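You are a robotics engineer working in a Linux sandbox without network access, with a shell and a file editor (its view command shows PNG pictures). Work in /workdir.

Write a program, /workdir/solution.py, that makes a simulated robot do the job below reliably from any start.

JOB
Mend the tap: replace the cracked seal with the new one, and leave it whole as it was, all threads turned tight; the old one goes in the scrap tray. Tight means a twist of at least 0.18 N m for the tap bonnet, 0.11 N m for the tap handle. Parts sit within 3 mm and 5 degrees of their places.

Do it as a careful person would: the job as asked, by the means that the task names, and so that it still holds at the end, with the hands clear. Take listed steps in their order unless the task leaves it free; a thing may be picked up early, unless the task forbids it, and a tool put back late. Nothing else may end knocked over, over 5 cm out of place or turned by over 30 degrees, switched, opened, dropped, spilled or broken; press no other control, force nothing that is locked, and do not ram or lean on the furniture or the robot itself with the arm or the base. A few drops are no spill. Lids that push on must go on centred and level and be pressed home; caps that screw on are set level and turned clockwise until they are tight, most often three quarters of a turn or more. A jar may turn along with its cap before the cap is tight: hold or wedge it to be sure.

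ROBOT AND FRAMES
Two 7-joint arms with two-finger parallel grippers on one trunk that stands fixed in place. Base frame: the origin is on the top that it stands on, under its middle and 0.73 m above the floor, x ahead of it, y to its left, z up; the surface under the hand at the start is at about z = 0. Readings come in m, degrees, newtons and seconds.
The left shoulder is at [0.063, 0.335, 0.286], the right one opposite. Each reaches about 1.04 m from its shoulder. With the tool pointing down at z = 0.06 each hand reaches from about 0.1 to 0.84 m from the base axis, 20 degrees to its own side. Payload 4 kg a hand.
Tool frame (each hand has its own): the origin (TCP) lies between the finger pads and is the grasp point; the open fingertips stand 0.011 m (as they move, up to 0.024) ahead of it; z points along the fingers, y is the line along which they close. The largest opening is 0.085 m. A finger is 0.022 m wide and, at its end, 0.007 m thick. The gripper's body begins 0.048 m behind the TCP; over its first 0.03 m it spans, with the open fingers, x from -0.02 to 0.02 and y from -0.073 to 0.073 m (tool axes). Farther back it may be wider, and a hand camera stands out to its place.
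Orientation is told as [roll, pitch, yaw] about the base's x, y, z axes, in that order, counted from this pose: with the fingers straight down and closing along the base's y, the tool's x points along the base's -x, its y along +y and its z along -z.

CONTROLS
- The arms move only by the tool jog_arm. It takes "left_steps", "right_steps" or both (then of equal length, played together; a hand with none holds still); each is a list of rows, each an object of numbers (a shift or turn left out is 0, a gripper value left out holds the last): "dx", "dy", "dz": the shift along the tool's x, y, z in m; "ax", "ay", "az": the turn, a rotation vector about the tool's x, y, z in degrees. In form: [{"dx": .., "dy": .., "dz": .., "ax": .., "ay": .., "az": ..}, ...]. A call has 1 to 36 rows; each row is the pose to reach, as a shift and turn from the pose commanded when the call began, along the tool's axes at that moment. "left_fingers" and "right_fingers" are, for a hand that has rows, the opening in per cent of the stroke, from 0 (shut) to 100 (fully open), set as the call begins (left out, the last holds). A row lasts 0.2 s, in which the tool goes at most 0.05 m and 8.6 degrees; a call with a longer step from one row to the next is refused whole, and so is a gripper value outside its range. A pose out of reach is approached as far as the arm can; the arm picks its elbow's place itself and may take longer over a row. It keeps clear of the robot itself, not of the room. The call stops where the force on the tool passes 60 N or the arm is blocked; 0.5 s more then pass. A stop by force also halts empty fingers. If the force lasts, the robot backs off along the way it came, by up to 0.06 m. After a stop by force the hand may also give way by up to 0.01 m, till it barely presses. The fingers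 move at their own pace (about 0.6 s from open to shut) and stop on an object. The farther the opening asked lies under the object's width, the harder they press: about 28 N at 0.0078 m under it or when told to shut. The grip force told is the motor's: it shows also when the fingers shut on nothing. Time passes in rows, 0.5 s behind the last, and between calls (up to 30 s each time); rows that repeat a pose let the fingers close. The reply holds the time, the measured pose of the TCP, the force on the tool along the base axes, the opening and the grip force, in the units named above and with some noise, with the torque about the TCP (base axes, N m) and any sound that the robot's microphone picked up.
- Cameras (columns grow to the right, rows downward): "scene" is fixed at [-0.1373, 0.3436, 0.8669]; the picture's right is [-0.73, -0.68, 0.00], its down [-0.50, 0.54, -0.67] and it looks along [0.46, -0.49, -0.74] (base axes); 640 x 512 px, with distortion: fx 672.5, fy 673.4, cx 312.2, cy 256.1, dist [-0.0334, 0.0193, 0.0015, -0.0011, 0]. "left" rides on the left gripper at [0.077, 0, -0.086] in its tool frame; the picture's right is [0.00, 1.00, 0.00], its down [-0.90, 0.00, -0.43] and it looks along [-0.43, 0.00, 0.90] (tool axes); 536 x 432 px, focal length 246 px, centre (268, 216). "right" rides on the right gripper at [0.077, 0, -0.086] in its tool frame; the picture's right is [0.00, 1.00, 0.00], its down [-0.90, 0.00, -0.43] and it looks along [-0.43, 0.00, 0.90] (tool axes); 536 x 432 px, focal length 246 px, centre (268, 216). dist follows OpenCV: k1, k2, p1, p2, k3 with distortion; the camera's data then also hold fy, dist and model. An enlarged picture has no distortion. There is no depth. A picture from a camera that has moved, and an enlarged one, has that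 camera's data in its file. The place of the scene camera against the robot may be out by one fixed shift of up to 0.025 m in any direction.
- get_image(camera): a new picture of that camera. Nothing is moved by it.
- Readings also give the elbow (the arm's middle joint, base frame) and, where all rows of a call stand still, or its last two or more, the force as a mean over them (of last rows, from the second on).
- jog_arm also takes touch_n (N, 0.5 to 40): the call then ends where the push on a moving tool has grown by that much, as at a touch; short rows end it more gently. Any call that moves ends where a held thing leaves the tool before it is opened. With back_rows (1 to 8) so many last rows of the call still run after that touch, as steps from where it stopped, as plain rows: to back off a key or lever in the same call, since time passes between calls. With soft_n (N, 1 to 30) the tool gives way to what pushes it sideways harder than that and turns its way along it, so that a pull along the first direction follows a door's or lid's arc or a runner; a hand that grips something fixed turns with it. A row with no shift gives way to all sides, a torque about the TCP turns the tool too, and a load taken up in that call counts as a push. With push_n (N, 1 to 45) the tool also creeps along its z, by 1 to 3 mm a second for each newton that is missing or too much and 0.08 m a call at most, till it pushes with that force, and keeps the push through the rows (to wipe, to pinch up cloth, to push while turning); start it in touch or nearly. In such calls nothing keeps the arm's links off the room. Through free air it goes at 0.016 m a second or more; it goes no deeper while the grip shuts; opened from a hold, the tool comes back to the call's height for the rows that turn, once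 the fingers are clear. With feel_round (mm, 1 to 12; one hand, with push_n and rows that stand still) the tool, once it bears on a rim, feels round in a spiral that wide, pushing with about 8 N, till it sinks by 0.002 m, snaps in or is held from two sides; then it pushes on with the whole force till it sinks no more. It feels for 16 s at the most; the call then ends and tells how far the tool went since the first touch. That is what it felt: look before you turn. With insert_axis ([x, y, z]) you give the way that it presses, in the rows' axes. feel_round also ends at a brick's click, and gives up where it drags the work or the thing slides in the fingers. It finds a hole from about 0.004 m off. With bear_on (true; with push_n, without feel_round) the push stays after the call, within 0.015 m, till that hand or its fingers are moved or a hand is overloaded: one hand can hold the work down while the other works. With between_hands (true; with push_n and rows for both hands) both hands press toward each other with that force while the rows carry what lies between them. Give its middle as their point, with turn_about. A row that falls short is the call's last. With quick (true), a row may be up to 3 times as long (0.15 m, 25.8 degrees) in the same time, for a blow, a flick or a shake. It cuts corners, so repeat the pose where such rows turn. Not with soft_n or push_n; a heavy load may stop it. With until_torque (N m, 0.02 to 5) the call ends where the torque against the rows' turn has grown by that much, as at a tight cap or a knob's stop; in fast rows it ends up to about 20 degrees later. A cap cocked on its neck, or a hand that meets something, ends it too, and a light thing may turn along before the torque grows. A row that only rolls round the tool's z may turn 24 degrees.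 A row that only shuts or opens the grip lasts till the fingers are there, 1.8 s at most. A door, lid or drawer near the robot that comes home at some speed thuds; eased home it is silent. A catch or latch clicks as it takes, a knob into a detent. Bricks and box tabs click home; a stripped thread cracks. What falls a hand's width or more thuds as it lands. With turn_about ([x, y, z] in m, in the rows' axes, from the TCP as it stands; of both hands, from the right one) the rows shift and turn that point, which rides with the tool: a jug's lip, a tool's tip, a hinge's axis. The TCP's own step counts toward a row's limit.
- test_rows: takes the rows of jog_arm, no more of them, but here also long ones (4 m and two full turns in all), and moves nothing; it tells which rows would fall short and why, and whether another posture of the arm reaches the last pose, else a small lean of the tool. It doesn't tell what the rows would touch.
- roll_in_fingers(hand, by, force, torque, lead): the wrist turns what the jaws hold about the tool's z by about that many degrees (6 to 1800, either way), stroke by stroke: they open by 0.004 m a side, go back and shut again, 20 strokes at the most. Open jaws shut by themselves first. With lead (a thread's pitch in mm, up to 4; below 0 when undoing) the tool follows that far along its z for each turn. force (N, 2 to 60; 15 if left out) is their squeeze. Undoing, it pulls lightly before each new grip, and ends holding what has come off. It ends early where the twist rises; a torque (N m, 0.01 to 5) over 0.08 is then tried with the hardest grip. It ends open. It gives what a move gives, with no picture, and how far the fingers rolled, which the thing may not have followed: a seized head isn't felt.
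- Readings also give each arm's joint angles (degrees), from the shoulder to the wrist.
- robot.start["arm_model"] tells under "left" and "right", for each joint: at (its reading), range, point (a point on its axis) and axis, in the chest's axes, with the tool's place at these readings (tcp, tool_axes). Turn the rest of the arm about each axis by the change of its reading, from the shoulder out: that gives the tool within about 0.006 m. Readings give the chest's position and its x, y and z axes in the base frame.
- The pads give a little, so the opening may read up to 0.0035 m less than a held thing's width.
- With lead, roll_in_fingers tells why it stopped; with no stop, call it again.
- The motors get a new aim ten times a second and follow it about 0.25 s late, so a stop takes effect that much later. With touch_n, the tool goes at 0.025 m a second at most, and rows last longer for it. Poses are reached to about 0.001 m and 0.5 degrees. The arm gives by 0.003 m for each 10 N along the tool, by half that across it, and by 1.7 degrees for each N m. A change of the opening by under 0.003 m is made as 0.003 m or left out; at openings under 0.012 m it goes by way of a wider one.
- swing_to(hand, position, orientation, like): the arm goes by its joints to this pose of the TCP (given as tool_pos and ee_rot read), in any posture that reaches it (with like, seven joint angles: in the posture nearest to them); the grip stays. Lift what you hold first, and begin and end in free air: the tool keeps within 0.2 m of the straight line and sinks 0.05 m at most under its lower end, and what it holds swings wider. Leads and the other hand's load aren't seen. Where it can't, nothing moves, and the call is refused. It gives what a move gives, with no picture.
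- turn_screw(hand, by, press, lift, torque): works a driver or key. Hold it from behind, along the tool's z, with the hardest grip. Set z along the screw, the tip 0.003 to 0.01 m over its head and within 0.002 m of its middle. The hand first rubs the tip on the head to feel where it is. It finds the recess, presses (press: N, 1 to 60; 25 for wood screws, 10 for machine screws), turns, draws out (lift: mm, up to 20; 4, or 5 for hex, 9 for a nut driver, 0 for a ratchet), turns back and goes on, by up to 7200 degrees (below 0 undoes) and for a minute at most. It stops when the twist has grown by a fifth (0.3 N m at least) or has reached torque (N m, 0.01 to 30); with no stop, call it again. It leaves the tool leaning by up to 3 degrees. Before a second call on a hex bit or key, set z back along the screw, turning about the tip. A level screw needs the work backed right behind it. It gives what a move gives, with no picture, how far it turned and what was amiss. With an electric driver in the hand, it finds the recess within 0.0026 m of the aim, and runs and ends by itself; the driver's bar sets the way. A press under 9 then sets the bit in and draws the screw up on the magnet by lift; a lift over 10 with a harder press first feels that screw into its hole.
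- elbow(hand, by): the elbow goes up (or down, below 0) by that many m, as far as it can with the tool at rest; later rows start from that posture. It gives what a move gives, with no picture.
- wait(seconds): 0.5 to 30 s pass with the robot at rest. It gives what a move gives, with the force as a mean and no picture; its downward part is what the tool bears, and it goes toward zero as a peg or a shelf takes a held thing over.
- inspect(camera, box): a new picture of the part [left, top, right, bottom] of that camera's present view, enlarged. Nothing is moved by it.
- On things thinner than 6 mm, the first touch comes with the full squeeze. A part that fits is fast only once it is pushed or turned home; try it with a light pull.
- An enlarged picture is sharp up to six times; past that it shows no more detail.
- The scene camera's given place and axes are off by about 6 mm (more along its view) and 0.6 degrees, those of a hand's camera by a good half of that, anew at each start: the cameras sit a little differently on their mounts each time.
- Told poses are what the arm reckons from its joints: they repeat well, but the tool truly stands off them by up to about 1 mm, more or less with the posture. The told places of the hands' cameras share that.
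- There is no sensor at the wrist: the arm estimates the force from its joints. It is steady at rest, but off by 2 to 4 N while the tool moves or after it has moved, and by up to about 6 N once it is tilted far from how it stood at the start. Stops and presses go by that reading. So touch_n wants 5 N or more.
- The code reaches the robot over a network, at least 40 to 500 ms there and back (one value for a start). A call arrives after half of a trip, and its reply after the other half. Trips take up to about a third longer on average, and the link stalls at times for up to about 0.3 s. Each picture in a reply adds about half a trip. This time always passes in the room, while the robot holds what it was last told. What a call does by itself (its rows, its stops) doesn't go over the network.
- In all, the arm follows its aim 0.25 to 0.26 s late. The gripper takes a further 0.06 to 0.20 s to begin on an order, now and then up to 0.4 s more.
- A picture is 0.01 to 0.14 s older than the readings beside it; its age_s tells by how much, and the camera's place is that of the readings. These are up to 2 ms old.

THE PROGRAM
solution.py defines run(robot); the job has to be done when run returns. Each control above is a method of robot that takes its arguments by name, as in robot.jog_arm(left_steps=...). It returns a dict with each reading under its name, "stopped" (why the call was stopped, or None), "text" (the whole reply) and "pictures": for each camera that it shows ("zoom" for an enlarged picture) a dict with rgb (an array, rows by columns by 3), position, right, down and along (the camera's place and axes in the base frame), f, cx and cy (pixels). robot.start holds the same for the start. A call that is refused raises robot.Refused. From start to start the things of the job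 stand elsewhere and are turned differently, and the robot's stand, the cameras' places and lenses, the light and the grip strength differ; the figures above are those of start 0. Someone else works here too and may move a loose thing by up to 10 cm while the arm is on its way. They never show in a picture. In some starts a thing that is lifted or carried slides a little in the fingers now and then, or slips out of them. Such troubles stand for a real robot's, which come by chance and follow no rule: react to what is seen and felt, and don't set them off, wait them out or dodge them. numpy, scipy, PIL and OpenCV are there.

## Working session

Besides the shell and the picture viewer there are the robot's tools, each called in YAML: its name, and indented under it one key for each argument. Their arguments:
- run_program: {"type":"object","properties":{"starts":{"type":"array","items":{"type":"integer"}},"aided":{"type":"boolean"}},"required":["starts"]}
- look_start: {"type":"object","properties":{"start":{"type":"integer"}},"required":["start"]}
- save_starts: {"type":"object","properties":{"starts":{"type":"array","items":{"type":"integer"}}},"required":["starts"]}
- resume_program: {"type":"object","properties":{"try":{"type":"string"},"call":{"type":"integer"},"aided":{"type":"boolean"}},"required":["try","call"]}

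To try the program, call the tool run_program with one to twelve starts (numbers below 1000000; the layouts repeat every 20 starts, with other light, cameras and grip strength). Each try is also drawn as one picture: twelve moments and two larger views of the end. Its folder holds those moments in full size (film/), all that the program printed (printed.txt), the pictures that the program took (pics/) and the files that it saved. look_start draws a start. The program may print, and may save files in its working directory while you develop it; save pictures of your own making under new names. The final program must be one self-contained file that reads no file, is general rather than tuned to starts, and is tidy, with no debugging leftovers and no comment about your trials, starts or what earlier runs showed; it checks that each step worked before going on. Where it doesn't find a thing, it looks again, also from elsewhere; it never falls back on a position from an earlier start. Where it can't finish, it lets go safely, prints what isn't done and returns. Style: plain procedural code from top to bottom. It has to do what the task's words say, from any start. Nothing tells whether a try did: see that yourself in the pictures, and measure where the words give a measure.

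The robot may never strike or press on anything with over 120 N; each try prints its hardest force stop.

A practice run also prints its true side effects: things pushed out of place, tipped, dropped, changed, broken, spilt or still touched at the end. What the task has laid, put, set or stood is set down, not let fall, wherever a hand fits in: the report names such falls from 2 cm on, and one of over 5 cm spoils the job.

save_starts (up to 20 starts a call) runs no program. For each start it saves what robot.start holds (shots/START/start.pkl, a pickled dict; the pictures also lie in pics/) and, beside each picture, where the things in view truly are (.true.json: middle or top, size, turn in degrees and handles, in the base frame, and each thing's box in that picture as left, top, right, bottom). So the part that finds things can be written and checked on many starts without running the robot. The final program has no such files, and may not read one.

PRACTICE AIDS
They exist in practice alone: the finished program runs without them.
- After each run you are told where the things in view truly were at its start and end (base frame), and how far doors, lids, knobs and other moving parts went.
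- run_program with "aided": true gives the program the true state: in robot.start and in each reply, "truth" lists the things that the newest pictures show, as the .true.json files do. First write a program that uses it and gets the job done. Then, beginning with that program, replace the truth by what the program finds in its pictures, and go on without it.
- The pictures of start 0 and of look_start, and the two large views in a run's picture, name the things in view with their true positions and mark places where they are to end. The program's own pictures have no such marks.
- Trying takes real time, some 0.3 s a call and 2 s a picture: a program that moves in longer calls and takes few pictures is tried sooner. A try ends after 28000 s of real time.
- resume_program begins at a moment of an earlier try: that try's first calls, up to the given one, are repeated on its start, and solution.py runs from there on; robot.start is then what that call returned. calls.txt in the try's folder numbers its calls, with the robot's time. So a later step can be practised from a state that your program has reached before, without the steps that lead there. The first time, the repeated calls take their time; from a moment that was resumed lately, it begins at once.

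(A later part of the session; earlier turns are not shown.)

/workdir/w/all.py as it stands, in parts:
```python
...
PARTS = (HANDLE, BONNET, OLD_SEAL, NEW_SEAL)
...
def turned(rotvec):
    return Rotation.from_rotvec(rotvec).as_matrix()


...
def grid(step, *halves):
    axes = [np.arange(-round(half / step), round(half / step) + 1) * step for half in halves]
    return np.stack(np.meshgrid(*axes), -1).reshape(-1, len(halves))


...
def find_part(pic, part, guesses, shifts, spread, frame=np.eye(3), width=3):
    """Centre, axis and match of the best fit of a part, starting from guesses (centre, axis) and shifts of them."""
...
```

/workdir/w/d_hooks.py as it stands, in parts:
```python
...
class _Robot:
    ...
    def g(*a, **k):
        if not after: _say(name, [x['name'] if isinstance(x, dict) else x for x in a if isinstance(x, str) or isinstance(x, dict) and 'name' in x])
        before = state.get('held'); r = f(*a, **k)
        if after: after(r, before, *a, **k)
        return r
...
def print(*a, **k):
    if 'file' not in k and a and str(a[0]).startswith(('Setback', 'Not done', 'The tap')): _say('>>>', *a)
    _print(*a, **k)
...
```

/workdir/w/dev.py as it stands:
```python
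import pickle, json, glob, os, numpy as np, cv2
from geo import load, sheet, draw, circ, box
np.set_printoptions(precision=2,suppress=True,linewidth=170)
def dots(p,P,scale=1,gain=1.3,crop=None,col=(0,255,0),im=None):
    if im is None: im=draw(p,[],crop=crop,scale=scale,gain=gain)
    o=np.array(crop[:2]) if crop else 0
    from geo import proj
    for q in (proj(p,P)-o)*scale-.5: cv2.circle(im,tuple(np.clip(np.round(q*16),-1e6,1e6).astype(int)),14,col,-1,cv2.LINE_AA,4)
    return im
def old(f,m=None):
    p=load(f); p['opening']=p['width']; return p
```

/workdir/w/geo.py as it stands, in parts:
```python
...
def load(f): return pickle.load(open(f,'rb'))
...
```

```bash
cd /workdir/w && cat t66.py; python3 t66.py 2>&1 | tail -40; cat ed.py; cat lint.py | head -30
```

```text
import sys,glob,pickle,re
from all import *
for d in sorted(glob.glob('../runs/06[34]_*')):
    log=open(d+'/log.txt').read().split('\n'); hand=None; rows={'left':[],'right':[]}; ncal=0; seen=set()
    for l in log:
        m=re.search(r'jog ([lr]) ',l)
        if m: hand={'l':'left','r':'right'}[m.group(1)]
        if ' cal ' in l: ncal+=1
        m=re.search(r'(\d\d\d_(see|held|stud|tap)_\w+)$',l)
        if m and ncal>=2:
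            p=pickle.load(open(f'{d}/{m.group(1)}.pkl','rb')); o,ax=p['tool']; key=tuple(np.round(p['position'],6))
            if key in seen: continue
            seen.add(key); rows[hand].append((p['position']-o,ax,np.array([p['right'],p['down'],p['along']])))
    for h,r in rows.items():
        if len(r)<15: continue
        A=np.vstack([np.c_[ax,np.eye(3)] for _,ax,_ in r]); b=np.concatenate([v for v,_,_ in r])
        x=np.linalg.lstsq(np.vstack([A,[0,0,0,0,0,1]]),np.r_[b,0],rcond=None)[0]; e=(b-A@x).reshape(-1,3)*1000
        R=Rotation.from_matrix([ (c@ax) for _,ax,c in r]); dev=(R*R.mean().inv()).as_rotvec(degrees=True)
        print(d[8:],h,len(r),'c',np.round(x[:3]*1000,1),'d',np.round(x[3:5]*1000,2),'rms',np.round(e.std(0),2),'max',np.round(abs(e).max(0),2),'rot rms',np.round(dev.std(0),2),'max',np.round(abs(dev).max(),2))
063_start144 right 24 c [ 80.2   2.3 -93.2] d [-0.15 -0.2 ] rms [0.23 0.15 0.22] max [0.55 0.38 0.5 ] rot rms [0.05 0.03 0.03] max 0.15
063_start147 right 21 c [ 74.8  -2.  -87. ] d [ 0.29 -0.18] rms [0.27 0.17 0.2 ] max [0.51 0.35 0.43] rot rms [0.04 0.04 0.03] max 0.1
063_start149 right 28 c [ 74.6   0.6 -83.2] d [-0.28  0.16] rms [0.21 0.18 0.28] max [0.49 0.44 1.05] rot rms [0.04 0.04 0.05] max 0.18
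063_start150 right 22 c [ 76.5  -3.1 -85.2] d [0.16 0.14] rms [0.25 0.23 0.28] max [0.85 0.53 0.62] rot rms [0.03 0.04 0.05] max 0.11
063_start152 right 21 c [ 74.6   1.1 -80.7] d [0.13 0.09] rms [0.2  0.14 0.22] max [0.43 0.28 0.42] rot rms [0.03 0.06 0.03] max 0.12
063_start154 right 26 c [ 75.3   5.  -85.5] d [-0.32  0.26] rms [0.2  0.18 0.17] max [0.46 0.41 0.38] rot rms [0.05 0.05 0.03] max 0.15
063_start156 right 20 c [ 78.4   0.4 -84. ] d [0.06 0.26] rms [0.21 0.15 0.18] max [0.41 0.33 0.32] rot rms [0.04 0.03 0.03] max 0.08
063_start157 right 28 c [ 73.2   3.  -80.8] d [-0.38 -0.37] rms [0.21 0.18 0.21] max [0.45 0.51 0.46] rot rms [0.07 0.04 0.04] max 0.21
063_start188 right 21 c [ 80.8  -2.7 -94.7] d [ 0.23 -0.17] rms [0.16 0.12 0.14] max [0.34 0.3  0.34] rot rms [0.04 0.05 0.04] max 0.13
063_start202 left 31 c [ 76.8  -3.6 -89.1] d [ 0.53 -0.37] rms [0.17 0.19 0.2 ] max [0.33 0.5  0.38] rot rms [0.04 0.04 0.04] max 0.08
063_start208 right 20 c [ 79.   -0.8 -81.7] d [-0.32  0.06] rms [0.16 0.17 0.14] max [0.34 0.3  0.27] rot rms [0.03 0.04 0.04] max 0.08
063_start222 left 29 c [ 76.4   0.6 -85.8] d [ 0.35 -0.84] rms [0.23 0.19 0.25] max [0.62 0.5  0.67] rot rms [0.02 0.06 0.08] max 0.39
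064_start140 right 22 c [ 78.7   3.  -89.1] d [-0.4 -0.3] rms [0.16 0.21 0.25] max [0.32 0.46 0.59] rot rms [0.03 0.05 0.03] max 0.1
064_start141 right 27 c [ 78.3   2.3 -89.7] d [-0.37 -0.1 ] rms [0.27 0.23 0.2 ] max [1.05 0.44 0.45] rot rms [0.05 0.06 0.04] max 0.17
064_start143 right 25 c [ 73.4   0.5 -81.4] d [0.1  0.16] rms [0.24 0.22 0.23] max [0.52 0.54 0.62] rot rms [0.04 0.04 0.03] max 0.12
064_start153 left 17 c [ 77.5   1.9 -86.1] d [ 0.57 -0.66] rms [0.17 0.19 0.11] max [0.36 0.45 0.23] rot rms [0.03 0.04 0.03] max 0.1
064_start153 right 50 c [ 83.1   0.1 -90.1] d [ 0.03 -0.23] rms [0.16 0.23 0.25] max [0.36 1.06 0.73] rot rms [0.04 0.04 0.03] max 0.14
064_start155 right 27 c [ 77.3   2.4 -89.1] d [ 0.06 -0.18] rms [0.25 0.17 0.29] max [0.51 0.28 0.66] rot rms [0.03 0.05 0.04] max 0.13
064_start158 right 28 c [ 73.4  -0.3 -82.4] d [-0.16 -0.31] rms [0.22 0.17 0.18] max [0.64 0.44 0.4 ] rot rms [0.03 0.03 0.03] max 0.08
064_start165 left 19 c [ 72.3  -1.5 -82.1] d [-0.52  0.37] rms [0.2  0.26 0.18] max [0.42 0.61 0.34] rot rms [0.05 0.05 0.05] max 0.11
064_start165 right 29 c [ 77.1   3.4 -86.5] d [0.  0.4] rms [0.27 0.22 0.22] max [0.72 0.48 0.53] rot rms [0.04 0.04 0.04] max 0.09
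064_start166 right 27 c [ 80.2  -1.2 -81.4] d [-0.25 -0.04] rms [0.17 0.16 0.36] max [0.39 0.41 0.83] rot rms [0.04 0.04 0.04] max 0.15
064_start179 right 21 c [ 73.7   1.2 -79.4] d [ 0.   -0.27] rms [0.2  0.16 0.22] max [0.39 0.44 0.45] rot rms [0.03 0.03 0.03] max 0.09
064_start228 right 21 c [ 78.7  -0.5 -86.6] d [0.07 0.14] rms [0.18 0.14 0.16] max [0.37 0.32 0.39] rot rms [0.04 0.03 0.04] max 0.09
064_start242 left 51 c [ 80.3  -1.4 -90.6] d [-0.53 -0.9 ] rms [0.17 0.17 0.22] max [0.45 0.51 0.55] rot rms [0.04 0.05 0.05] max 0.14
064_start242 right 33 c [ 74.8   1.4 -78. ] d [-0.35 -0.16] rms [0.2  0.23 0.19] max [0.51 0.56 0.49] rot rms [0.04 0.04 0.04] max 0.11
064_start262 left 28 c [ 73.4  -0.4 -85.9] d [ 0.66 -0.24] rms [0.15 0.2  0.18] max [0.33 0.45 0.41] rot rms [0.04 0.04 0.03] max 0.08
def sub(f, old, new, count=1):
    s=open(f).read(); assert s.count(old)>=1, (f, old); open(f,'w').write(s.replace(old,new,count))
def between(f, a, b, new):
    s=open(f).read(); i=s.index(a); j=s.index(b,i); open(f,'w').write(s[:i]+new+s[j:])
import ast,builtins,sys,re
src=open('/workdir/w/all.py').read(); t=ast.parse(src)
names={n.id for n in ast.walk(t) if isinstance(n,ast.Name) and isinstance(n.ctx,ast.Load)}
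stored={n.id for n in ast.walk(t) if isinstance(n,ast.Name) and isinstance(n.ctx,ast.Store)}|{n.name for n in ast.walk(t) if isinstance(n,(ast.FunctionDef,ast.ClassDef))}|{a.arg for n in ast.walk(t) if isinstance(n,ast.arguments) for a in n.args+n.kwonlyargs+[x for x in (n.vararg,n.kwarg) if x]}|{(a.asname or a.name) for n in ast.walk(t) if isinstance(n,(ast.Import,ast.ImportFrom)) for a in n.names}|{n.name for n in ast.walk(t) if isinstance(n,ast.ExceptHandler)}
print('undefined',names-stored-set(dir(builtins)),'unused',stored-names-{'run','_'}, 'long',[i+1 for i,l in enumerate(src.split('\n')) if len(l)>130], 'lines',src.count('\n'))
```

```bash
cd /workdir/w && nproc && cp p_move.py p_move.bak65 && cp p_job.py p_job.bak65 && cp v_core.py v_core.bak65 && cat > t67.py <<'E'
import sys,glob,pickle,re
from all import *
from multiprocessing import Pool
named={p['name']:p for p in PARTS}
def both(pic, part, centre, axis):
    origin, axes = pic['tool']
    pivot, fits = centre + part['grip'] * axis, []
    for tilts, reach in (([0], 0.002), (range(-30, 31, 5), 0.012)):
        turns = [turned([0, np.radians(tilt), 0]) for tilt in tilts]
        guesses = [(origin + axes @ (pivot + turn @ (centre - pivot)), axes @ turn @ axis) for turn in turns]
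        shifts = grid(0.0006, reach, 0, reach) @ axes.T
        f=find_part(pic, part, guesses, shifts, [0.003, 0.001, 0.003, 0.03, 0.08, 0.03], axes)
        fits.append(((f[0]-origin)@axes, f[1]@axes, f[2]))
        if fits[0][2] > 0.7: break
    return fits
def one(d):
    cv2.setNumThreads(1)
    log=open(d+'/log.txt').read().split('\n'); hand=None; cal={}; out=[]
    for l in log:
        m=re.search(r'jog ([lr]) ',l)
        if m: hand={'l':'left','r':'right'}[m.group(1)]
        m=re.search(r'cal match ([\d.]+) (\[.*\]) (\d\d\d_cal)$',l)
        if m and float(m.group(1))>0.8:
            p=pickle.load(open(f'{d}/{m.group(3)}.pkl','rb')); o,ax=p['tool']
            cal[hand]=(p['position']-o)@ax+np.array(eval(m.group(2)))[:3]/1000
        m=re.search(r'(\d\d\d_held_\w+)$',l)
        if m:
            p=pickle.load(open(f'{d}/{m.group(1)}.pkl','rb')); o,ax=p['tool']
            shift=(o+ax@cal[hand]-p['position'])@ax
            p['position']=o+ax@cal[hand]
            out.append((d[8:],m.group(1),p['part'],p['guess'],p['fit'],shift,both(p,named[p['part']],*p['guess'])))
    return out
if __name__=='__main__':
    ds=sorted(glob.glob('../runs/0[456][034678]_*'))
    ds=[d for d in ds if d[8:11] in ('048','056','058','063','064')]
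    with Pool(4) as P: r=sum(P.map(one,ds,1),[])
    pickle.dump(r,open('t67.pkl','wb')); print(len(r))
E
time OMP_NUM_THREADS=1 OPENBLAS_NUM_THREADS=1 timeout 560 python3 t67.py
```

```text
2multiprocessing.pool.RemoteTraceback: 
"""
Traceback (most recent call last):
  File "/workdir/w/t67.py", line 29, in one
    shift=(o+ax@cal[hand]-p['position'])@ax
                ~~~^^^^^^
KeyError: 'right'
"""

The above exception was the direct cause of the following exception:

Traceback (most recent call last):
  File "/workdir/w/t67.py", line 36, in <module>
    with Pool(4) as P: r=sum(P.map(one,ds,1),[])
                             ~~~~~^^^^^^^^^^
KeyError: 'right'

real	1m55.643s
user	3m28.321s
sys	0m9.064s
```

```bash
cd /workdir/w && sed -i 's/float(m.group(1))>0.8:/True:/; s/Pool(4)/Pool(2)/' t67.py && time OMP_NUM_THREADS=1 OPENBLAS_NUM_THREADS=1 timeout 570 python3 t67.py && cat > t68.py <<'E'
import pickle,numpy as np
r=pickle.load(open('t67.pkl','rb'))
for name in ('handle','bonnet','cracked seal','new seal'):
    rows=[x for x in r if x[2]==name]
    old=np.array([x[4][2] for x in rows]); new=np.array([max(f[2] for f in x[6]) for x in rows])
    print(name,len(rows),'old',np.round(np.percentile(old,[2,10,25,50]),2),'new',np.round(np.percentile(new,[2,10,25,50]),2),'y old %.2f new %.2f'%(1000*np.std([x[4][0][1] for x in rows]),1000*np.std([x[6][0][0][1] for x in rows])))
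    for d,tag,_,(c,a),f,shift,fits in rows:
        if len(fits)>1 and fits[1][2]>fits[0][2]+0.05 or np.linalg.norm(f[0]-c)>0.004:
            s=lambda g:'%.2f %s %5.1f'%(g[2],np.round((g[0]-c)*1000,1),np.degrees(g[1][0]-a[0]))
            print('  ',d,tag[:3],'old',s(f),'| near',s(fits[0]),'| wide',s(fits[-1]))
E
python3 t68.py
```

```text
892
handle 346 old [0.61 0.7  0.77 0.8 ] new [0.66 0.71 0.77 0.8 ] y old 0.54 new 0.19
   048_start118 014 old 0.80 [ 0.2  0.2 13.8]  -0.0 | near 0.57 [ 1.2 -0.2 -2.3]   0.8 | wide 0.81 [ 0.2 -0.2 13.7]  -0.0
   048_start142 100 old 0.77 [2.6 0.5 5.3]  -0.7 | near 0.51 [-1.   0.5  2.2]   0.2 | wide 0.71 [2.9 0.7 5.9]  -0.9
   048_start142 106 old 0.71 [ 4.3 -0.1 -2.4] -10.9 | near 0.40 [ 3.8  0.5 -2.1]  -2.5 | wide 0.71 [ 3.7  0.4 -2.2] -10.9
   048_start142 138 old 0.71 [ 3.3 -0.2 -1.6]  -9.6 | near 0.31 [ 0.3  0.2 -3.3]  -0.7 | wide 0.72 [ 3.1  0.8 -1.3]  -9.7
   048_start142 170 old 0.63 [ 4.3 -0.7 -3.6] -12.9 | near 0.38 [ 5.1  0.4 -1.3]  -2.1 | wide 0.66 [ 4.1  0.3 -3.5] -12.8
   048_start142 202 old 0.75 [ 3.6 -0.9 -2.1]  -9.8 | near 0.39 [ 1.1  0.6 -1. ]  -7.7 | wide 0.75 [ 2.9  0.1 -1.9]  -9.8
   048_start142 234 old 0.65 [ 4.5 -0.6 -3.9] -13.3 | near 0.39 [ 4.3  0.4 -2. ]  -1.2 | wide 0.68 [ 4.1  0.3 -4.2] -13.2
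   048_start142 236 old 0.70 [-1.2  0.1  3.5]   5.2 | near 0.44 [-0.7  1.  -4.6]   2.2 | wide 0.72 [-1.4  1.1  4. ]   5.2
   048_start142 267 old 0.69 [ 4.3 -0.3 -3.3] -11.8 | near 0.39 [ 4.7  0.7 -1.7]   0.2 | wide 0.67 [ 3.9  0.7 -3.2] -11.7
   048_start142 300 old 0.63 [ 4.7 -0.6 -4.1] -13.3 | near 0.37 [ 4.7  0.6 -2.1]  -1.2 | wide 0.66 [ 4.2  0.5 -3.9] -13.3
   048_start142 332 old 0.64 [ 4.6 -0.5 -3.6] -13.0 | near 0.42 [ 5.   0.5 -1.7]  -2.0 | wide 0.68 [ 3.9  0.4 -3.7] -12.8
   058_start159 040 old 0.84 [ 0.7  0.2 16.1]   0.3 | near 0.49 [ 3.   0.1 -2.9]   1.4 | wide 0.83 [ 0.4  0.1 15.8]   0.3
   064_start140 016 old 0.76 [ 0.1  0.6 11.5]   0.2 | near 0.50 [1.3 0.2 5.3]  -2.2 | wide 0.76 [ 0.2  0.1 11.6]   0.2
   064_start153 163 old 0.70 [-3.1  0.6  1.2]   1.8 | near 0.69 [-2.3  0.2  0.9]   1.8 | wide 0.76 [-2.8  0.2  1.2]   2.2
   064_start153 194 old 0.81 [ 2.7  0.  15.7]   0.9 | near 0.40 [0.8 0.  0.1]  -1.7 | wide 0.83 [ 1.8 -0.3 17.8]   0.5
   064_start166 016 old 0.81 [0.2 0.5 5.4]  -0.2 | near 0.71 [ 1.2 -0.1  4.4]   0.4 | wide 0.71 [ 1.2 -0.1  4.4]   0.4
bonnet 231 old [0.61 0.66 0.69 0.72] new [0.65 0.67 0.7  0.72] y old 0.35 new 0.13
   048_start115 035 old 0.72 [-1.7 -0.  12. ]   2.2 | near 0.34 [ 1.2 -0.1  3.5]  -1.8 | wide 0.72 [-1.8 -0.  11.9]   2.2
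   048_start117 016 old 0.59 [-0.4  0.2  0.2]  -0.8 | near 0.60 [-0.6  0.   0.3]  -0.9 | wide 0.67 [-1.3  0.1  0.8]   0.5
   048_start122 017 old 0.74 [1.2 0.1 0.9]   0.4 | near 0.66 [ 1.8  0.  -0.3]  -1.0 | wide 0.73 [0.8 0.  0.6]   0.4
   056_start124 019 old 0.71 [-0.8  0.4  6.7]  -1.5 | near 0.53 [ 0.7 -0.   3. ]  -0.8 | wide 0.73 [-1.1 -0.   6.6]  -1.5
   056_start125 039 old 0.80 [0.5 0.  7.6]  -0.4 | near 0.36 [2.4 0.2 2.8]  -3.0 | wide 0.80 [0.2 0.1 7.4]  -0.4
   056_start127 046 old 0.68 [-0.5  0.7  0.5]  -0.7 | near 0.70 [-0.4  0.1  0.5]  -0.7 | wide 0.77 [-1.2  0.   1.2]   0.4
   058_start134 102 old 0.68 [-1.7  0.4  4. ]   2.8 | near 0.63 [ 0.1  0.1 -0. ]  -0.0 | wide 0.69 [-1.1  0.2  3.2]   2.7
   058_start134 104 old 0.47 [-15.1  -0.3  -7.6]  16.7 | near 0.25 [1.2 0.7 0.6]  -0.9 | wide 0.83 [-19.8   0.1  -1.3]  17.3
   058_start134 105 old 0.69 [-5.2  0.3  5.4]   0.7 | near 0.70 [-4.2  0.   5.4]   0.7 | wide 0.69 [-4.2  0.   5.4]   0.7
   058_start137 020 old 0.71 [-1.   0.5  1. ]   1.4 | near 0.60 [-0.1  0.  -0.1]  -0.1 | wide 0.71 [-1.1 -0.   0.8]   1.4
   058_start137 021 old 0.69 [ 0.7  0.3 -0.4]  -0.1 | near 0.64 [ 0.7 -0.  -0.8]  -1.5 | wide 0.69 [-0.2 -0.1 -0.2]  -0.0
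   063_start144 077 old 0.70 [-0.5  0.2  0.4]  -0.5 | near 0.69 [ 0.2 -0.2  0.2]  -0.5 | wide 0.74 [-0.8 -0.2  1.1]   0.4
   063_start202 044 old 0.79 [-0.6 -0.6  1.2]   1.4 | near 0.67 [-0.2 -0.  -0. ]   0.0 | wide 0.76 [-1.4  0.1  1.1]   1.5
   063_start202 046 old 0.73 [-1.7 -0.6  1.6]   1.7 | near 0.68 [-1.   0.1  0.1]   0.2 | wide 0.81 [-2.   0.2  1.2]   1.5
   063_start222 021 old 0.74 [ 0.3 -0.4  1.2]   1.0 | near 0.68 [0.6 0.  0. ]  -0.4 | wide 0.76 [-0.4  0.1  0.9]   0.9
   064_start153 037 old 0.80 [ 1.2  0.5 11. ]  -1.0 | near 0.29 [-1.2 -0.1  1.6]   1.6 | wide 0.80 [ 1.5  0.3 10.9]  -1.1
   064_start242 019 old 0.74 [ 1.8 -0.2  1.8]  -0.2 | near 0.68 [ 1.2 -0.2  1.5]  -0.3 | wide 0.76 [ 0.  -0.2  2.5]   1.1
   064_start262 037 old 0.66 [ 0.7 -0.4 -0.4]  -0.6 | near 0.64 [ 0.2 -0.  -0.2]  -0.7 | wide 0.78 [-0.7  0.   0.6]   0.8
cracked seal 169 old [0.55 0.71 0.78 0.83] new [0.71 0.76 0.81 0.84] y old 0.45 new 0.15
   048_start122 025 old 0.59 [-2.3  0.6  2.3] -25.3 | near 0.54 [ 3.5 -0.1 -5.3]   2.2 | wide 0.89 [-0.5 -0.4 -0.5] -26.3
   048_start122 061 old 0.87 [-0.2  0.4 -0. ]   0.2 | near 0.50 [-1.9 -0.8  2.5]  -0.1 | wide 0.56 [-5.8 -0.3 11.3]  28.4
   056_start162 025 old 0.40 [ 11.7   0.1 -12.3]  10.0 | near 0.71 [ 0.1 -0.2 -0.2]   0.6 | wide 0.71 [ 0.1 -0.2 -0.2]   0.6
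   064_start242 025 old 0.61 [ 6.2 -0.  -7.6] -26.6 | near 0.79 [ 0.2  0.2 -1.2]  -0.5 | wide 0.79 [ 0.2  0.2 -1.2]  -0.5
   064_start242 026 old 0.56 [ 0.7 -0.6 -0.7]  -0.5 | near 0.54 [-3.1 -0.   4.2]   0.8 | wide 0.77 [-6.1 -0.   6.6]  26.5
   064_start242 027 old 0.72 [-6.1  0.8  5.9]  26.7 | near 0.64 [-1.3 -0.1  1.3]  -1.1 | wide 0.80 [-6.6  0.1  5.8]  26.3
   064_start242 066 old 0.61 [  6.7   0.3 -10.9] -14.9 | near 0.83 [-1.   0.2  0.6]  -1.4 | wide 0.83 [-1.   0.2  0.6]  -1.4
   064_start242 067 old 0.62 [-1.1 -0.1  4.1] -11.4 | near 0.51 [-1.8  0.   4.3]   2.1 | wide 0.86 [-7.7  0.2 11.6]  13.7
   064_start242 068 old 0.64 [-0.9  0.3 -1.2] -20.7 | near 0.48 [ 0.4  0.  -0.6]   0.1 | wide 0.90 [-6.6 -0.   7.6]  25.4
   064_start242 069 old 0.56 [-5.9 -0.1 12. ]  22.8 | near 0.60 [ 0.8  0.1 -1.5]   0.8 | wide 0.59 [-2.2 -0.4 -1.5]  11.7
   064_start242 070 old 0.80 [ 1.3  0.8 -2.9]  22.0 | near 0.46 [-0.9 -0.  -1.3]   1.2 | wide 0.93 [ 0.3 -0.1 -3.4]  23.0
   064_start242 192 old 0.57 [-11.    0.1  10.2]  20.8 | near 0.85 [-0.3  0.4 -0.8]   0.7 | wide 0.85 [-0.3  0.4 -0.8]   0.7
   064_start242 193 old 0.55 [-3.6 -0.   5.9]  -6.5 | near 0.48 [ 0.6 -0.1 -0.6]  -3.5 | wide 0.81 [ 10.8   0.1 -11. ] -19.8
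   064_start242 194 old 0.84 [ 14.7   0.5 -14.5] -14.5 | near 0.45 [ 0.2 -0.1  3.6]   1.3 | wide 0.88 [ 13.9  -0.  -15.3] -14.6
   064_start242 234 old 0.61 [  8.6  -0.2 -12.2] -19.1 | near 0.82 [-0.2  0.2 -0.9]   0.9 | wide 0.82 [-0.2  0.2 -0.9]   0.9
   064_start242 235 old 0.56 [-9.7 -0.5  9.2] -21.0 | near 0.51 [-2.5  0.5  2.9]   1.1 | wide 0.82 [-9.5  0.  12. ]  19.6
new seal 146 old [0.55 0.68 0.76 0.84] new [0.67 0.74 0.78 0.84] y old 0.35 new 0.14
   048_start118 030 old 0.66 [-3.8  0.2  6.1] -10.6 | near 0.85 [-1.2  0.1  0.1]   0.0 | wide 0.85 [-1.2  0.1  0.1]   0.0
   048_start118 031 old 0.84 [ 2.7  0.6 -5.6]  10.5 | near 0.63 [-1.8 -0.2  2.7]   0.8 | wide 0.84 [ 2.8 -0.2 -5.8]  10.5
   056_start129 031 old 0.86 [ 0.8 -0.1 -1.7]  11.1 | near 0.54 [ 1.2 -0.1 -2.4]   6.0 | wide 0.86 [ 0.8 -0.2 -2. ]  11.2
   064_start143 055 old 0.61 [-4.2  0.1  6.8]  17.1 | near 0.77 [-1.3 -0.1  1.2]   0.3 | wide 0.77 [-1.3 -0.1  1.2]   0.3
   064_start143 056 old 0.51 [ 0.9  0.2 -1.3]   0.9 | near 0.46 [-1.6  0.1  2.4]  -1.9 | wide 0.74 [ 3.6 -0.2 -6.5] -17.6
   064_start143 057 old 0.50 [ 0.1  0.1 -0.3]  -0.5 | near 0.48 [-1.9  0.   2.7]   0.5 | wide 0.67 [ 2.5 -0.1 -5. ] -18.5
   064_start143 058 old 0.58 [-9.2  0.1  8.1]  26.4 | near 0.54 [ 2.1 -0.1 -4.7]   0.5 | wide 0.94 [ 2.4 -0.2 -5.2]   4.3
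   064_start143 059 old 0.50 [ 0.7 -0.   0.2]  -0.8 | near 0.37 [ 0.5  0.5 -1.2]   0.3 | wide 0.92 [ 11.6  -0.1 -13.1] -21.6
   064_start158 031 old 0.76 [-2.5  0.1  3.1]   3.4 | near 0.64 [-0.7 -0.   0.5]   0.8 | wide 0.72 [-2.7  0.1  2.8]   3.4
   064_start158 032 old 0.72 [ 0.1  0.4 -0.3]  -0.3 | near 0.63 [ 1.9  0.  -2.7]  -2.7 | wide 0.72 [-0.4  0.1 -0.1]  -0.0
   064_start158 033 old 0.61 [ 4.7 -0.1 -3.4]  26.3 | near 0.34 [1.5 0.  0.4]  -2.2 | wide 0.59 [ 4.5 -0.3 -3. ]  26.5
   064_start158 034 old 0.74 [ 1.9  0.3 -1.5]   4.3 | near 0.57 [-0.4 -0.1  0.3]  -0.6 | wide 0.80 [ 0.6 -0.3 -2. ]   4.2
real	1m52.815s
user	3m21.476s
sys	0m7.858s
```

```bash
cd /workdir/w && cat show.py; grep -n -B6 -A3 '061_held' ../runs/048_start122/log.txt | cut -c1-220; grep -n -E 'held|stud new|see new' ../runs/064_start158/log.txt | cut -c1-200 | sed -n 5,20p; python3 - <<'E'
import pickle,numpy as np
r=pickle.load(open('t67.pkl','rb'))
for x in r:
    if x[0]=='048_start122' and x[1][:3] in('024','025','026','060','061','062') or x[0]=='064_start158' and 'new' in x[1]: print(x[0],x[1],np.round(x[5]*1000,2))
E
```

```text
import sys; exec(open('/workdir/w/p_head.py').read()); exec(open('/workdir/w/v_core.py').read())
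from dev import *
P={p['name']:p for p in PARTS}
ims=[]
for f in sys.argv[2:]:
    p=load(f); im=None
    if 'fit' in p:
        c,a=p['fit'][:2]
        if 'held' in f: c,a=p['tool'][0]+p['tool'][1]@c,p['tool'][1]@a
        im=dots(p,outline(p,P[p['part']],c,a)[0])
    else: im=draw(p,[],scale=1,gain=1.2)
    cv2.putText(im,f.split('runs/')[-1][:-4]+(' %.2f'%p['fit'][2] if 'fit' in p and len(p['fit'])>2 else ''),(4,14),0,.5,(255,255,0),1,cv2.LINE_AA); ims.append(im)
sheet(ims,int(sys.argv[1]))
252- 378.5 #209   jog l feel_to 9 [400.5, 20.2, 67.4] [-0.2, -0.1, 29.9] F [-0.1, 0.1, -1.3] Tz 0.13 w 19.5 4.7 el 0.61  
253- 380.9 #210 held cracked seal match 0.87 [0.4, 0.4, 20.1] [-0.7, -0.3] was [0.1, 0.0, 20.6] [-0.2, 0.0] err None 059_held_cracked_seal
254- 380.9 #211 plan left [182.0, -332.0, 30.0] [0.0, -0.7, 150.0] cost 1.2
255- 380.9 #212   jog l travel 28 [181.7, -332.4, 110.2] [0.1, -0.8, 149.9] F [0.0, -0.2, -0.9] Tz 0.13 w 19.5 4.6 el 0.46  
256- 392.2 #213 held cracked seal match 0.70 [-0.3, 1.4, 20.4] [-0.6, -1.3] was [0.4, 0.4, 20.1] [-0.7, -0.3] err None 060_held_cracked_seal
257- 392.2 #214   jog l bring_ove 2 [183.8, -331.9, 110.1] [0.1, -0.8, 149.9] F [-0.5, 0.2, -1.6] Tz 0.07 w 19.5 4.8 el 0.46  
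258: 393.4 #215 held cracked seal match 0.87 [-0.5, 1.8, 20.4] [-0.5, -0.3] was [-0.3, 1.4, 20.4] [-0.6, -1.3] err None 061_held_cracked_seal
259- 393.4 #216   jog l bring_ove 2 [183.7, -332.0, 110.1] [0.1, -0.8, 149.9] F [-0.5, 0.1, -1.4] Tz 0.07 w 19.5 4.1 el 0.46  
260- 394.6 #217 wide 062_wide_left
261- 394.6 #217 in_tray True [181.6, -332.5, 9.5]
174: 351.0 #161 held cracked seal match 0.87 [0.9, -0.7, 19.4] [-0.3, 0.2] was [1.1, 0.0, 19.1] [-0.3, 0.3] err None 024_held_cracked_seal
192: 376.3 #173 see new seal match 0.98 [344.5, 264.6, 5.5] [-0.0, -0.0, 1.0] moved [1.0, 1.4, 0.0] err None 028_see_new_seal
195: 380.5 #176 see new seal match 0.90 [344.5, 265.0, 5.7] [0.0, -0.0, 1.0] moved [0.0, 0.4, 0.1] err None 029_see_new_seal
200: 386.3 #181 held new seal match 0.58 [-1.8, 0.3, 21.1] [-0.8, 4.0] was [0.3, -0.0, 21.4] [-0.5, 0.2] err None 030_held_new_seal
203: 390.8 #184 held new seal match 0.76 [-4.3, 0.1, 24.1] [2.7, 4.9] was [-1.8, 0.0, 21.1] [-0.8, 4.0] err None 031_held_new_seal
205: 392.9 #186 held new seal match 0.72 [-4.2, 0.4, 23.8] [2.3, 5.5] was [-4.3, 0.0, 24.1] [2.7, 4.9] err None 032_held_new_seal
210: 399.1 #191 held new seal match 0.61 [0.5, -0.1, 20.5] [28.7, 4.1] was [-4.2, 0.0, 23.8] [2.3, 5.5] err None 033_held_new_seal
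213: 402.5 #194 held new seal match 0.74 [2.4, 0.3, 19.0] [33.0, 4.7] was [0.5, 0.0, 20.5] [28.7, 4.1] err None 034_held_new_seal
216: 407.3 #197 held new seal match 0.75 [2.4, -0.0, 18.7] [32.3, 4.4] was [2.4, 0.0, 19.0] [33.0, 4.7] err None 035_held_new_seal
223: 417.9 #204 held new seal match 0.76 [3.6, 0.1, 20.4] [34.0, 4.1] was [2.4, 0.0, 18.7] [32.3, 4.4] err None 036_held_new_seal
225: 419.3 #206 held new seal match 0.76 [3.6, 0.1, 20.2] [33.3, 2.4] was [3.6, 0.0, 20.4] [34.0, 4.1] err None 037_held_new_seal
227: 420.8 #208 held new seal match 0.80 [3.1, 0.4, 20.2] [34.3, 0.9] was [3.6, 0.0, 20.2] [33.3, 2.4] err None 038_held_new_seal
234: 430.2 #214 stud new seal match 0.69 over seat [-0.8, -0.2, 0.8] err None 039_stud_new_seal
252: 448.5 #229 held bonnet match 0.70 [-0.1, 0.1, 15.5] [-1.0, 0.0] was [0.0, -0.0, 15.9] [-0.5, 0.0] err None 042_held_bonnet
255: 453.2 #232 held bonnet match 0.68 [0.1, 0.4, 15.6] [-1.0, -0.2] was [-0.1, 0.0, 15.5] [-1.0, 0.0] err None 043_held_bonnet
316: 562.0 #288 held handle match 0.74 [0.3, 0.3, 24.6] [-0.1, 0.0] was [-0.1, -0.0, 24.6] [-0.2, 0.0] err None 047_held_handle
048_start122 024_held_cracked_seal [ 0.41 -1.54 -0.62]
048_start122 025_held_cracked_seal [ 0.29 -1.43 -0.58]
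048_start122 026_held_cracked_seal [-0.5  -0.16 -0.06]
048_start122 060_held_cracked_seal [ 0.32 -1.32 -0.61]
048_start122 061_held_cracked_seal [ 0.4  -1.6  -0.41]
064_start158 030_held_new_seal [-0.33 -0.38 -0.06]
064_start158 031_held_new_seal [-0.28 -0.08 -0.21]
064_start158 032_held_new_seal [-0.33 -0.29  0.03]
064_start158 033_held_new_seal [-0.15 -0.28  0.34]
064_start158 034_held_new_seal [-1.23 -0.8  -0.74]
064_start158 035_held_new_seal [-0.91 -0.37 -0.37]
064_start158 036_held_new_seal [-1.17 -0.52 -0.49]
064_start158 037_held_new_seal [-1.17 -0.16 -0.24]
064_start158 038_held_new_seal [-0.76 -0.49 -0.07]
```

```bash
cd /workdir/w && sed -n 195,235p ../runs/064_start158/log.txt | cut -c1-190; python3 show.py 3 ../runs/064_start158/03{0,1,2,3,4,8}_held_new_seal.pkl
```

```text
 380.5 #176 see new seal match 0.90 [344.5, 265.0, 5.7] [0.0, -0.0, 1.0] moved [0.0, 0.4, 0.1] err None 029_see_new_seal
 380.5 #177   jog r reach_rou 2 [345.3, 264.7, 27.0] [-0.1, 0.1, 0.1] F [-1.5, 1.5, 0.3] Tz 0.07 w 33.2 0.0 el 0.42  
 381.9 #178   jog r feel_to 1 [344.4, 265.3, 27.2] [-0.1, 0.1, 0.1] F [-1.4, 1.7, 0.4] Tz 0.03 w 33.2 0.2 el 0.42  
 382.9 #179   jog r set_finge 1 [344.7, 265.0, 27.1] [0.3, -0.3, 0.1] F [-1.3, 2.2, -0.1] Tz 0.01 w 20.0 7.5 el 0.43  
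 384.0 #180   jog r feel_to 8 [344.4, 264.9, 67.2] [0.3, -0.3, 0.1] F [-0.5, -0.2, -0.9] Tz -0.11 w 20.0 7.2 el 0.45  
 386.3 #181 held new seal match 0.58 [-1.8, 0.3, 21.1] [-0.8, 4.0] was [0.3, -0.0, 21.4] [-0.5, 0.2] err None 030_held_new_seal
 386.3 #182 plan right [319.0, 80.0, 113.0] [0.0, -0.8, 0.0] cost 0.8
 386.3 #183   jog r travel 11 [318.1, 79.7, 165.4] [0.1, -1.0, 0.1] F [0.2, 1.0, 1.1] Tz -0.04 w 20.0 6.9 el 0.59  
 390.8 #184 held new seal match 0.76 [-4.3, 0.1, 24.1] [2.7, 4.9] was [-1.8, 0.0, 21.1] [-0.8, 4.0] err None 031_held_new_seal
 390.8 #185   jog r bring_ove 2 [317.2, 80.4, 169.2] [-0.2, 2.6, 0.0] F [0.5, 0.7, -0.5] Tz -0.07 w 20.0 7.5 el 0.58  
 392.9 #186 held new seal match 0.72 [-4.2, 0.4, 23.8] [2.3, 5.5] was [-4.3, 0.0, 24.1] [2.7, 4.9] err None 032_held_new_seal
 392.9 #187   jog r bring_ove 2 [317.2, 80.3, 168.3] [0.2, 2.3, 0.1] F [-0.1, 0.5, -0.4] Tz -0.02 w 20.0 7.1 el 0.58  
 394.3 #188   jog r feel_to 18 [317.4, 79.6, 148.6] [0.2, 2.3, 0.1] F [0.0, 1.3, -0.7] Tz -0.12 w 20.9 9.4 el 0.58 stopped in row 9 (right hand): the force on the tool changed by as much as 
 396.8 #189   jog r put_on_st 2 [317.6, 80.6, 168.7] [-0.2, 2.6, -0.4] F [-0.1, 0.5, 0.5] Tz -0.1 w 20.9 10.1 el 0.58  
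 397.9 #190   jog r travel 2 [317.6, 80.4, 168.4] [-0.2, 2.6, -0.4] F [-0.1, 0.4, 0.5] Tz -0.1 w 20.9 10.0 el 0.58  
 399.1 #191 held new seal match 0.61 [0.5, -0.1, 20.5] [28.7, 4.1] was [-4.2, 0.0, 23.8] [2.3, 5.5] err None 033_held_new_seal
 399.1 #192   jog r bring_ove 4 [331.8, 79.3, 161.9] [-0.1, 30.1, 0.0] F [-0.1, 1.0, -0.6] Tz -0.08 w 20.9 10.3 el 0.49  
 401.6 #193   jog r bring_ove 1 [331.8, 79.2, 161.9] [-0.1, 29.9, -0.1] F [0.1, 1.0, -0.5] Tz -0.08 w 20.9 9.8 el 0.49  
 402.5 #194 held new seal match 0.74 [2.4, 0.3, 19.0] [33.0, 4.7] was [0.5, 0.0, 20.5] [28.7, 4.1] err None 034_held_new_seal
 402.5 #195   jog r bring_ove 2 [333.1, 79.9, 158.8] [0.3, 35.2, 0.2] F [0.1, 0.9, -0.9] Tz -0.13 w 20.9 10.1 el 0.46  
 404.6 #196    elbow right [0.33, -0.13, 0.55] [333.3, 80.2, 158.6] [37.2, 51.9, -10.4, 64.6, -16.3, 89.7, 138.3] 
 407.3 #197 held new seal match 0.75 [2.4, -0.0, 18.7] [32.3, 4.4] was [2.4, 0.0, 19.0] [33.0, 4.7] err None 035_held_new_seal
 407.3 #198   jog r bring_ove 2 [332.8, 80.3, 158.3] [-0.1, 34.4, -0.1] F [0.0, 0.8, 0.4] Tz -0.14 w 20.9 10.1 el 0.55  
 408.8 #199   jog r feel_to 18 [333.0, 80.3, 131.3] [-0.1, 34.4, -0.1] F [-0.4, 1.1, 0.8] Tz -0.06 w 20.9 9.8 el 0.54 stopped in row 12 (right hand): the force on the tool changed by as much
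 411.8 #200   jog r feel_to 9 [332.3, 79.8, 108.7] [-0.2, 34.7, -0.1] F [-3.8, -1.6, 8.2] Tz -0.15 w 20.9 9.8 el 0.53  
 414.3 #201   jog r put_on_st 3 [334.6, 79.3, 154.7] [0.1, 34.2, -0.1] F [-0.4, 1.0, 0.0] Tz -0.17 w 20.9 9.4 el 0.55  
 415.6 #202   jog r put_on_st 2 [332.9, 80.2, 157.9] [0.1, 34.3, 0.4] F [0.1, 0.7, -0.1] Tz -0.13 w 20.9 9.5 el 0.55  
 416.7 #203   jog r travel 2 [333.0, 80.1, 157.8] [0.1, 34.3, 0.3] F [0.2, 0.7, -0.1] Tz -0.12 w 20.9 9.5 el 0.55  
 417.9 #204 held new seal match 0.76 [3.6, 0.1, 20.4] [34.0, 4.1] was [2.4, 0.0, 18.7] [32.3, 4.4] err None 036_held_new_seal
 417.9 #205   jog r bring_ove 2 [335.8, 79.7, 158.4] [0.1, 36.5, 0.1] F [0.6, 0.5, 0.6] Tz -0.08 w 20.9 10.2 el 0.54  
 419.3 #206 held new seal match 0.76 [3.6, 0.1, 20.2] [33.3, 2.4] was [3.6, 0.0, 20.4] [34.0, 4.1] err None 037_held_new_seal
 419.3 #207   jog r bring_ove 2 [335.2, 79.8, 159.3] [0.0, 35.5, 0.0] F [1.4, 0.1, 0.0] Tz -0.08 w 20.9 9.8 el 0.54  
 420.8 #208 held new seal match 0.80 [3.1, 0.4, 20.2] [34.3, 0.9] was [3.6, 0.0, 20.2] [33.3, 2.4] err None 038_held_new_seal
 420.8 #209   jog r bring_ove 2 [335.0, 79.2, 158.4] [0.2, 37.1, 0.1] F [1.1, 0.1, 0.5] Tz -0.07 w 20.9 10.4 el 0.54  
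 422.3 #210   jog r feel_to 18 [334.5, 79.7, 107.7] [-0.1, 36.8, -0.1] F [-0.2, 1.5, 1.7] Tz 0.09 w 20.9 9.5 el 0.52 stopped in row 18 (right hand): the force on the tool changed by as much 
 426.9 #211   jog r set_finge 1 [334.9, 79.5, 107.5] [-0.1, 36.8, -0.1] F [0.7, 1.4, 1.0] Tz 0.07 w 33.2 0.1 el 0.52  
 428.0 #211 check_seated ['right', 'new seal']
 428.0 #212   jog r check_sea 3 [334.9, 79.4, 162.6] [-0.1, 36.7, -0.1] F [-0.4, 0.1, 0.2] Tz -0.17 w 33.2 0.0 el 0.54  
 429.3 #213   jog r check_sea 1 [334.8, 79.4, 162.1] [-0.1, 36.8, -0.1] F [-0.4, 0.1, 0.2] Tz -0.17 w 33.2 0.1 el 0.54  
 430.2 #214 stud new seal match 0.69 over seat [-0.8, -0.2, 0.8] err None 039_stud_new_seal
 430.2 #214 STEP ['bonnet']
```

View /workdir/w/m.png

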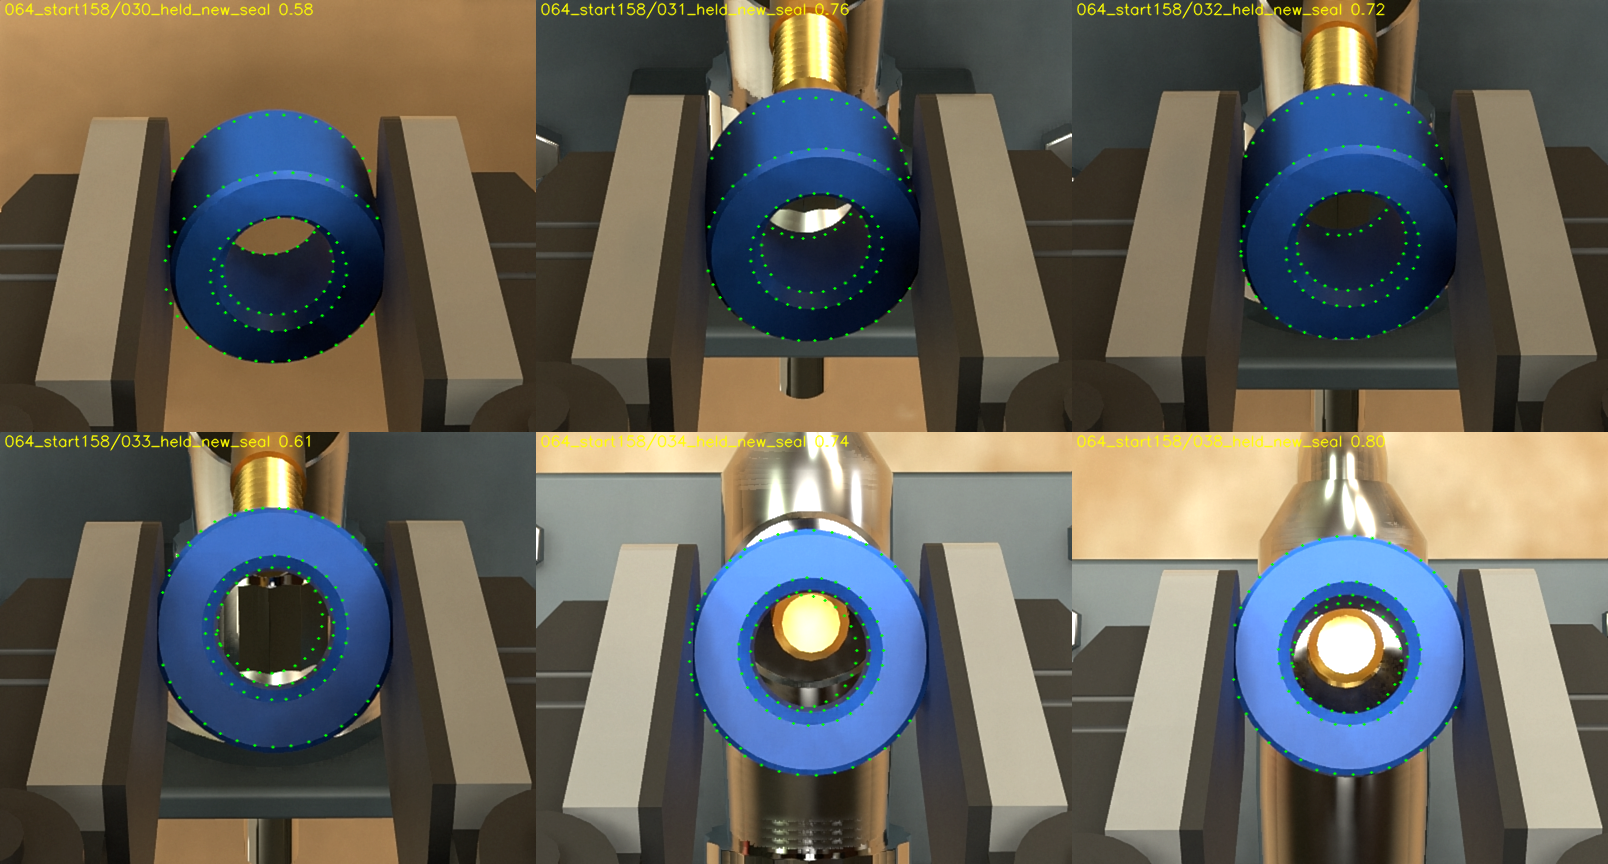

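```bash
cd /workdir/w && grep -n -E 'identify|see cracked' ../runs/064_start242/log.txt | tail -32 | cut -c1-170
```

```text
830:1206.2 #591 see cracked seal match 0.00 [204.0, -14.0, 10.2] [0.0, 0.0, 1.0] moved [0.0, 0.0, 0.0] err None 304_see_cracked_seal
831:1206.2 #591 see cracked seal match 0.46 [191.4, -42.7, 15.2] [0.74, 0.67, -0.0] moved [-0.2, 0.1, -0.0] err None 305_see_cracked_seal
832:1206.2 #591 see cracked seal match 0.00 [191.6, -42.8, 15.2] [0.75, 0.66, 0.0] moved [0.0, 0.0, 0.0] err None 306_see_cracked_seal
833:1206.2 #591 see cracked seal match 0.00 [191.6, -42.8, 15.2] [0.75, 0.66, 0.0] moved [0.0, 0.0, 0.0] err None 307_see_cracked_seal
834:1206.2 #591 see cracked seal match 0.00 [199.7, -13.8, 15.2] [1.0, -0.02, 0.0] moved [0.0, 0.0, 0.0] err None 308_see_cracked_seal
835:1206.2 #591 see cracked seal match 0.00 [199.7, -13.8, 15.2] [1.0, -0.02, 0.0] moved [0.0, 0.0, 0.0] err None 309_see_cracked_seal
836:1206.2 #591 see cracked seal match 0.00 [199.7, -13.8, 15.2] [1.0, -0.02, 0.0] moved [0.0, 0.0, 0.0] err None 310_see_cracked_seal
837:1206.2 #591 identify ['cracked seal']
840:1214.0 #594 see cracked seal match 0.40 [109.7, 598.9, 5.5] [0.0, 0.0, 1.0] moved [29.7, -1.1, 0.0] err None 311_see_cracked_seal
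841:1214.0 #594 see cracked seal match 0.68 [91.1, 631.0, 10.5] [0.91, 0.42, 0.0] moved [11.1, 31.0, -0.0] err None 312_see_cracked_seal
842:1214.0 #594 see cracked seal match 0.62 [90.3, 632.7, 13.7] [0.91, 0.42, -0.0] moved [-0.8, 1.7, 3.2] err None 313_see_cracked_seal
845:1217.1 #597 see cracked seal match 0.46 [103.8, 589.5, 5.5] [0.0, -0.0, 1.0] moved [23.8, -10.5, 0.0] err None 314_see_cracked_seal
846:1217.1 #597 see cracked seal match 0.62 [108.0, 591.7, 10.5] [-0.6, 0.8, 0.0] moved [28.0, -8.3, -0.0] err None 315_see_cracked_seal
847:1217.1 #597 see cracked seal match 0.60 [108.2, 591.7, 10.7] [-0.62, 0.78, 0.01] moved [0.2, -0.0, 0.2] err None 316_see_cracked_seal
850:1220.2 #600 see cracked seal match 0.45 [109.9, 598.5, 5.5] [-0.0, 0.0, 1.0] moved [29.9, -1.5, -0.0] err None 317_see_cracked_seal
851:1220.2 #600 see cracked seal match 0.62 [98.8, 595.2, 10.5] [0.75, 0.66, -0.0] moved [18.8, -4.8, 0.0] err None 318_see_cracked_seal
852:1220.2 #600 see cracked seal match 0.52 [100.5, 593.6, 11.4] [0.74, 0.67, 0.1] moved [1.8, -1.6, 0.9] err None 319_see_cracked_seal
853:1220.2 #600 see cracked seal match 0.70 [91.1, 631.0, 10.5] [0.91, 0.42, 0.0] moved [-0.0, -0.0, -0.0] err None 320_see_cracked_seal
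854:1220.2 #600 see cracked seal match 0.64 [90.4, 632.6, 10.5] [0.91, 0.42, 0.0] moved [-0.7, 1.5, 0.0] err None 321_see_cracked_seal
855:1220.2 #600 see cracked seal match 0.66 [90.4, 632.5, 10.5] [0.91, 0.42, 0.0] moved [-0.6, 1.5, 0.0] err None 322_see_cracked_seal
856:1220.2 #600 see cracked seal match 0.40 [103.3, 589.5, 5.5] [0.0, -0.0, 1.0] moved [-0.5, 0.0, 0.0] err None 323_see_cracked_seal
857:1220.2 #600 see cracked seal match 0.40 [103.4, 590.0, 5.5] [-0.0, 0.0, 1.0] moved [-0.3, 0.5, -0.0] err None 324_see_cracked_seal
858:1220.2 #600 see cracked seal match 0.34 [103.2, 589.8, 5.5] [-0.0, -0.0, 1.0] moved [-0.6, 0.3, 0.0] err None 325_see_cracked_seal
859:1220.2 #600 see cracked seal match 0.47 [107.8, 591.8, 10.5] [-0.61, 0.79, 0.0] moved [-0.2, 0.1, -0.0] err None 326_see_cracked_seal
860:1220.2 #600 see cracked seal match 0.61 [108.1, 591.6, 10.5] [-0.61, 0.8, 0.0] moved [0.1, -0.1, -0.0] err None 327_see_cracked_seal
861:1220.2 #600 see cracked seal match 0.49 [107.8, 591.7, 10.5] [-0.6, 0.8, 0.0] moved [-0.2, 0.0, -0.0] err None 328_see_cracked_seal
862:1220.2 #600 see cracked seal match 0.41 [110.3, 598.3, 5.5] [-0.0, 0.0, 1.0] moved [0.4, -0.2, 0.0] err None 329_see_cracked_seal
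863:1220.2 #600 see cracked seal match 0.54 [109.9, 598.1, 5.5] [0.0, 0.0, 1.0] moved [-0.0, -0.4, -0.0] err None 330_see_cracked_seal
864:1220.2 #600 see cracked seal match 0.47 [109.9, 598.4, 5.5] [-0.0, 0.0, 1.0] moved [-0.1, -0.1, -0.0] err None 331_see_cracked_seal
865:1220.2 #600 see cracked seal match 0.56 [98.7, 595.1, 10.5] [0.75, 0.66, -0.0] moved [-0.0, -0.0, -0.0] err None 332_see_cracked_seal
866:1220.2 #600 see cracked seal match 0.65 [98.1, 595.9, 10.5] [0.75, 0.66, -0.0] moved [-0.6, 0.7, 0.0] err None 333_see_cracked_seal
867:1220.2 #600 see cracked seal match 0.59 [100.2, 593.6, 10.5] [0.75, 0.66, -0.0] moved [1.4, -1.6, 0.0] err None 334_see_cracked_seal
```

```bash
cd /workdir/w && python3 show.py 3 ../runs/064_start242/{320,321,322,332,333,334}_see_cracked_seal.pkl
```

```text
(no output)
```

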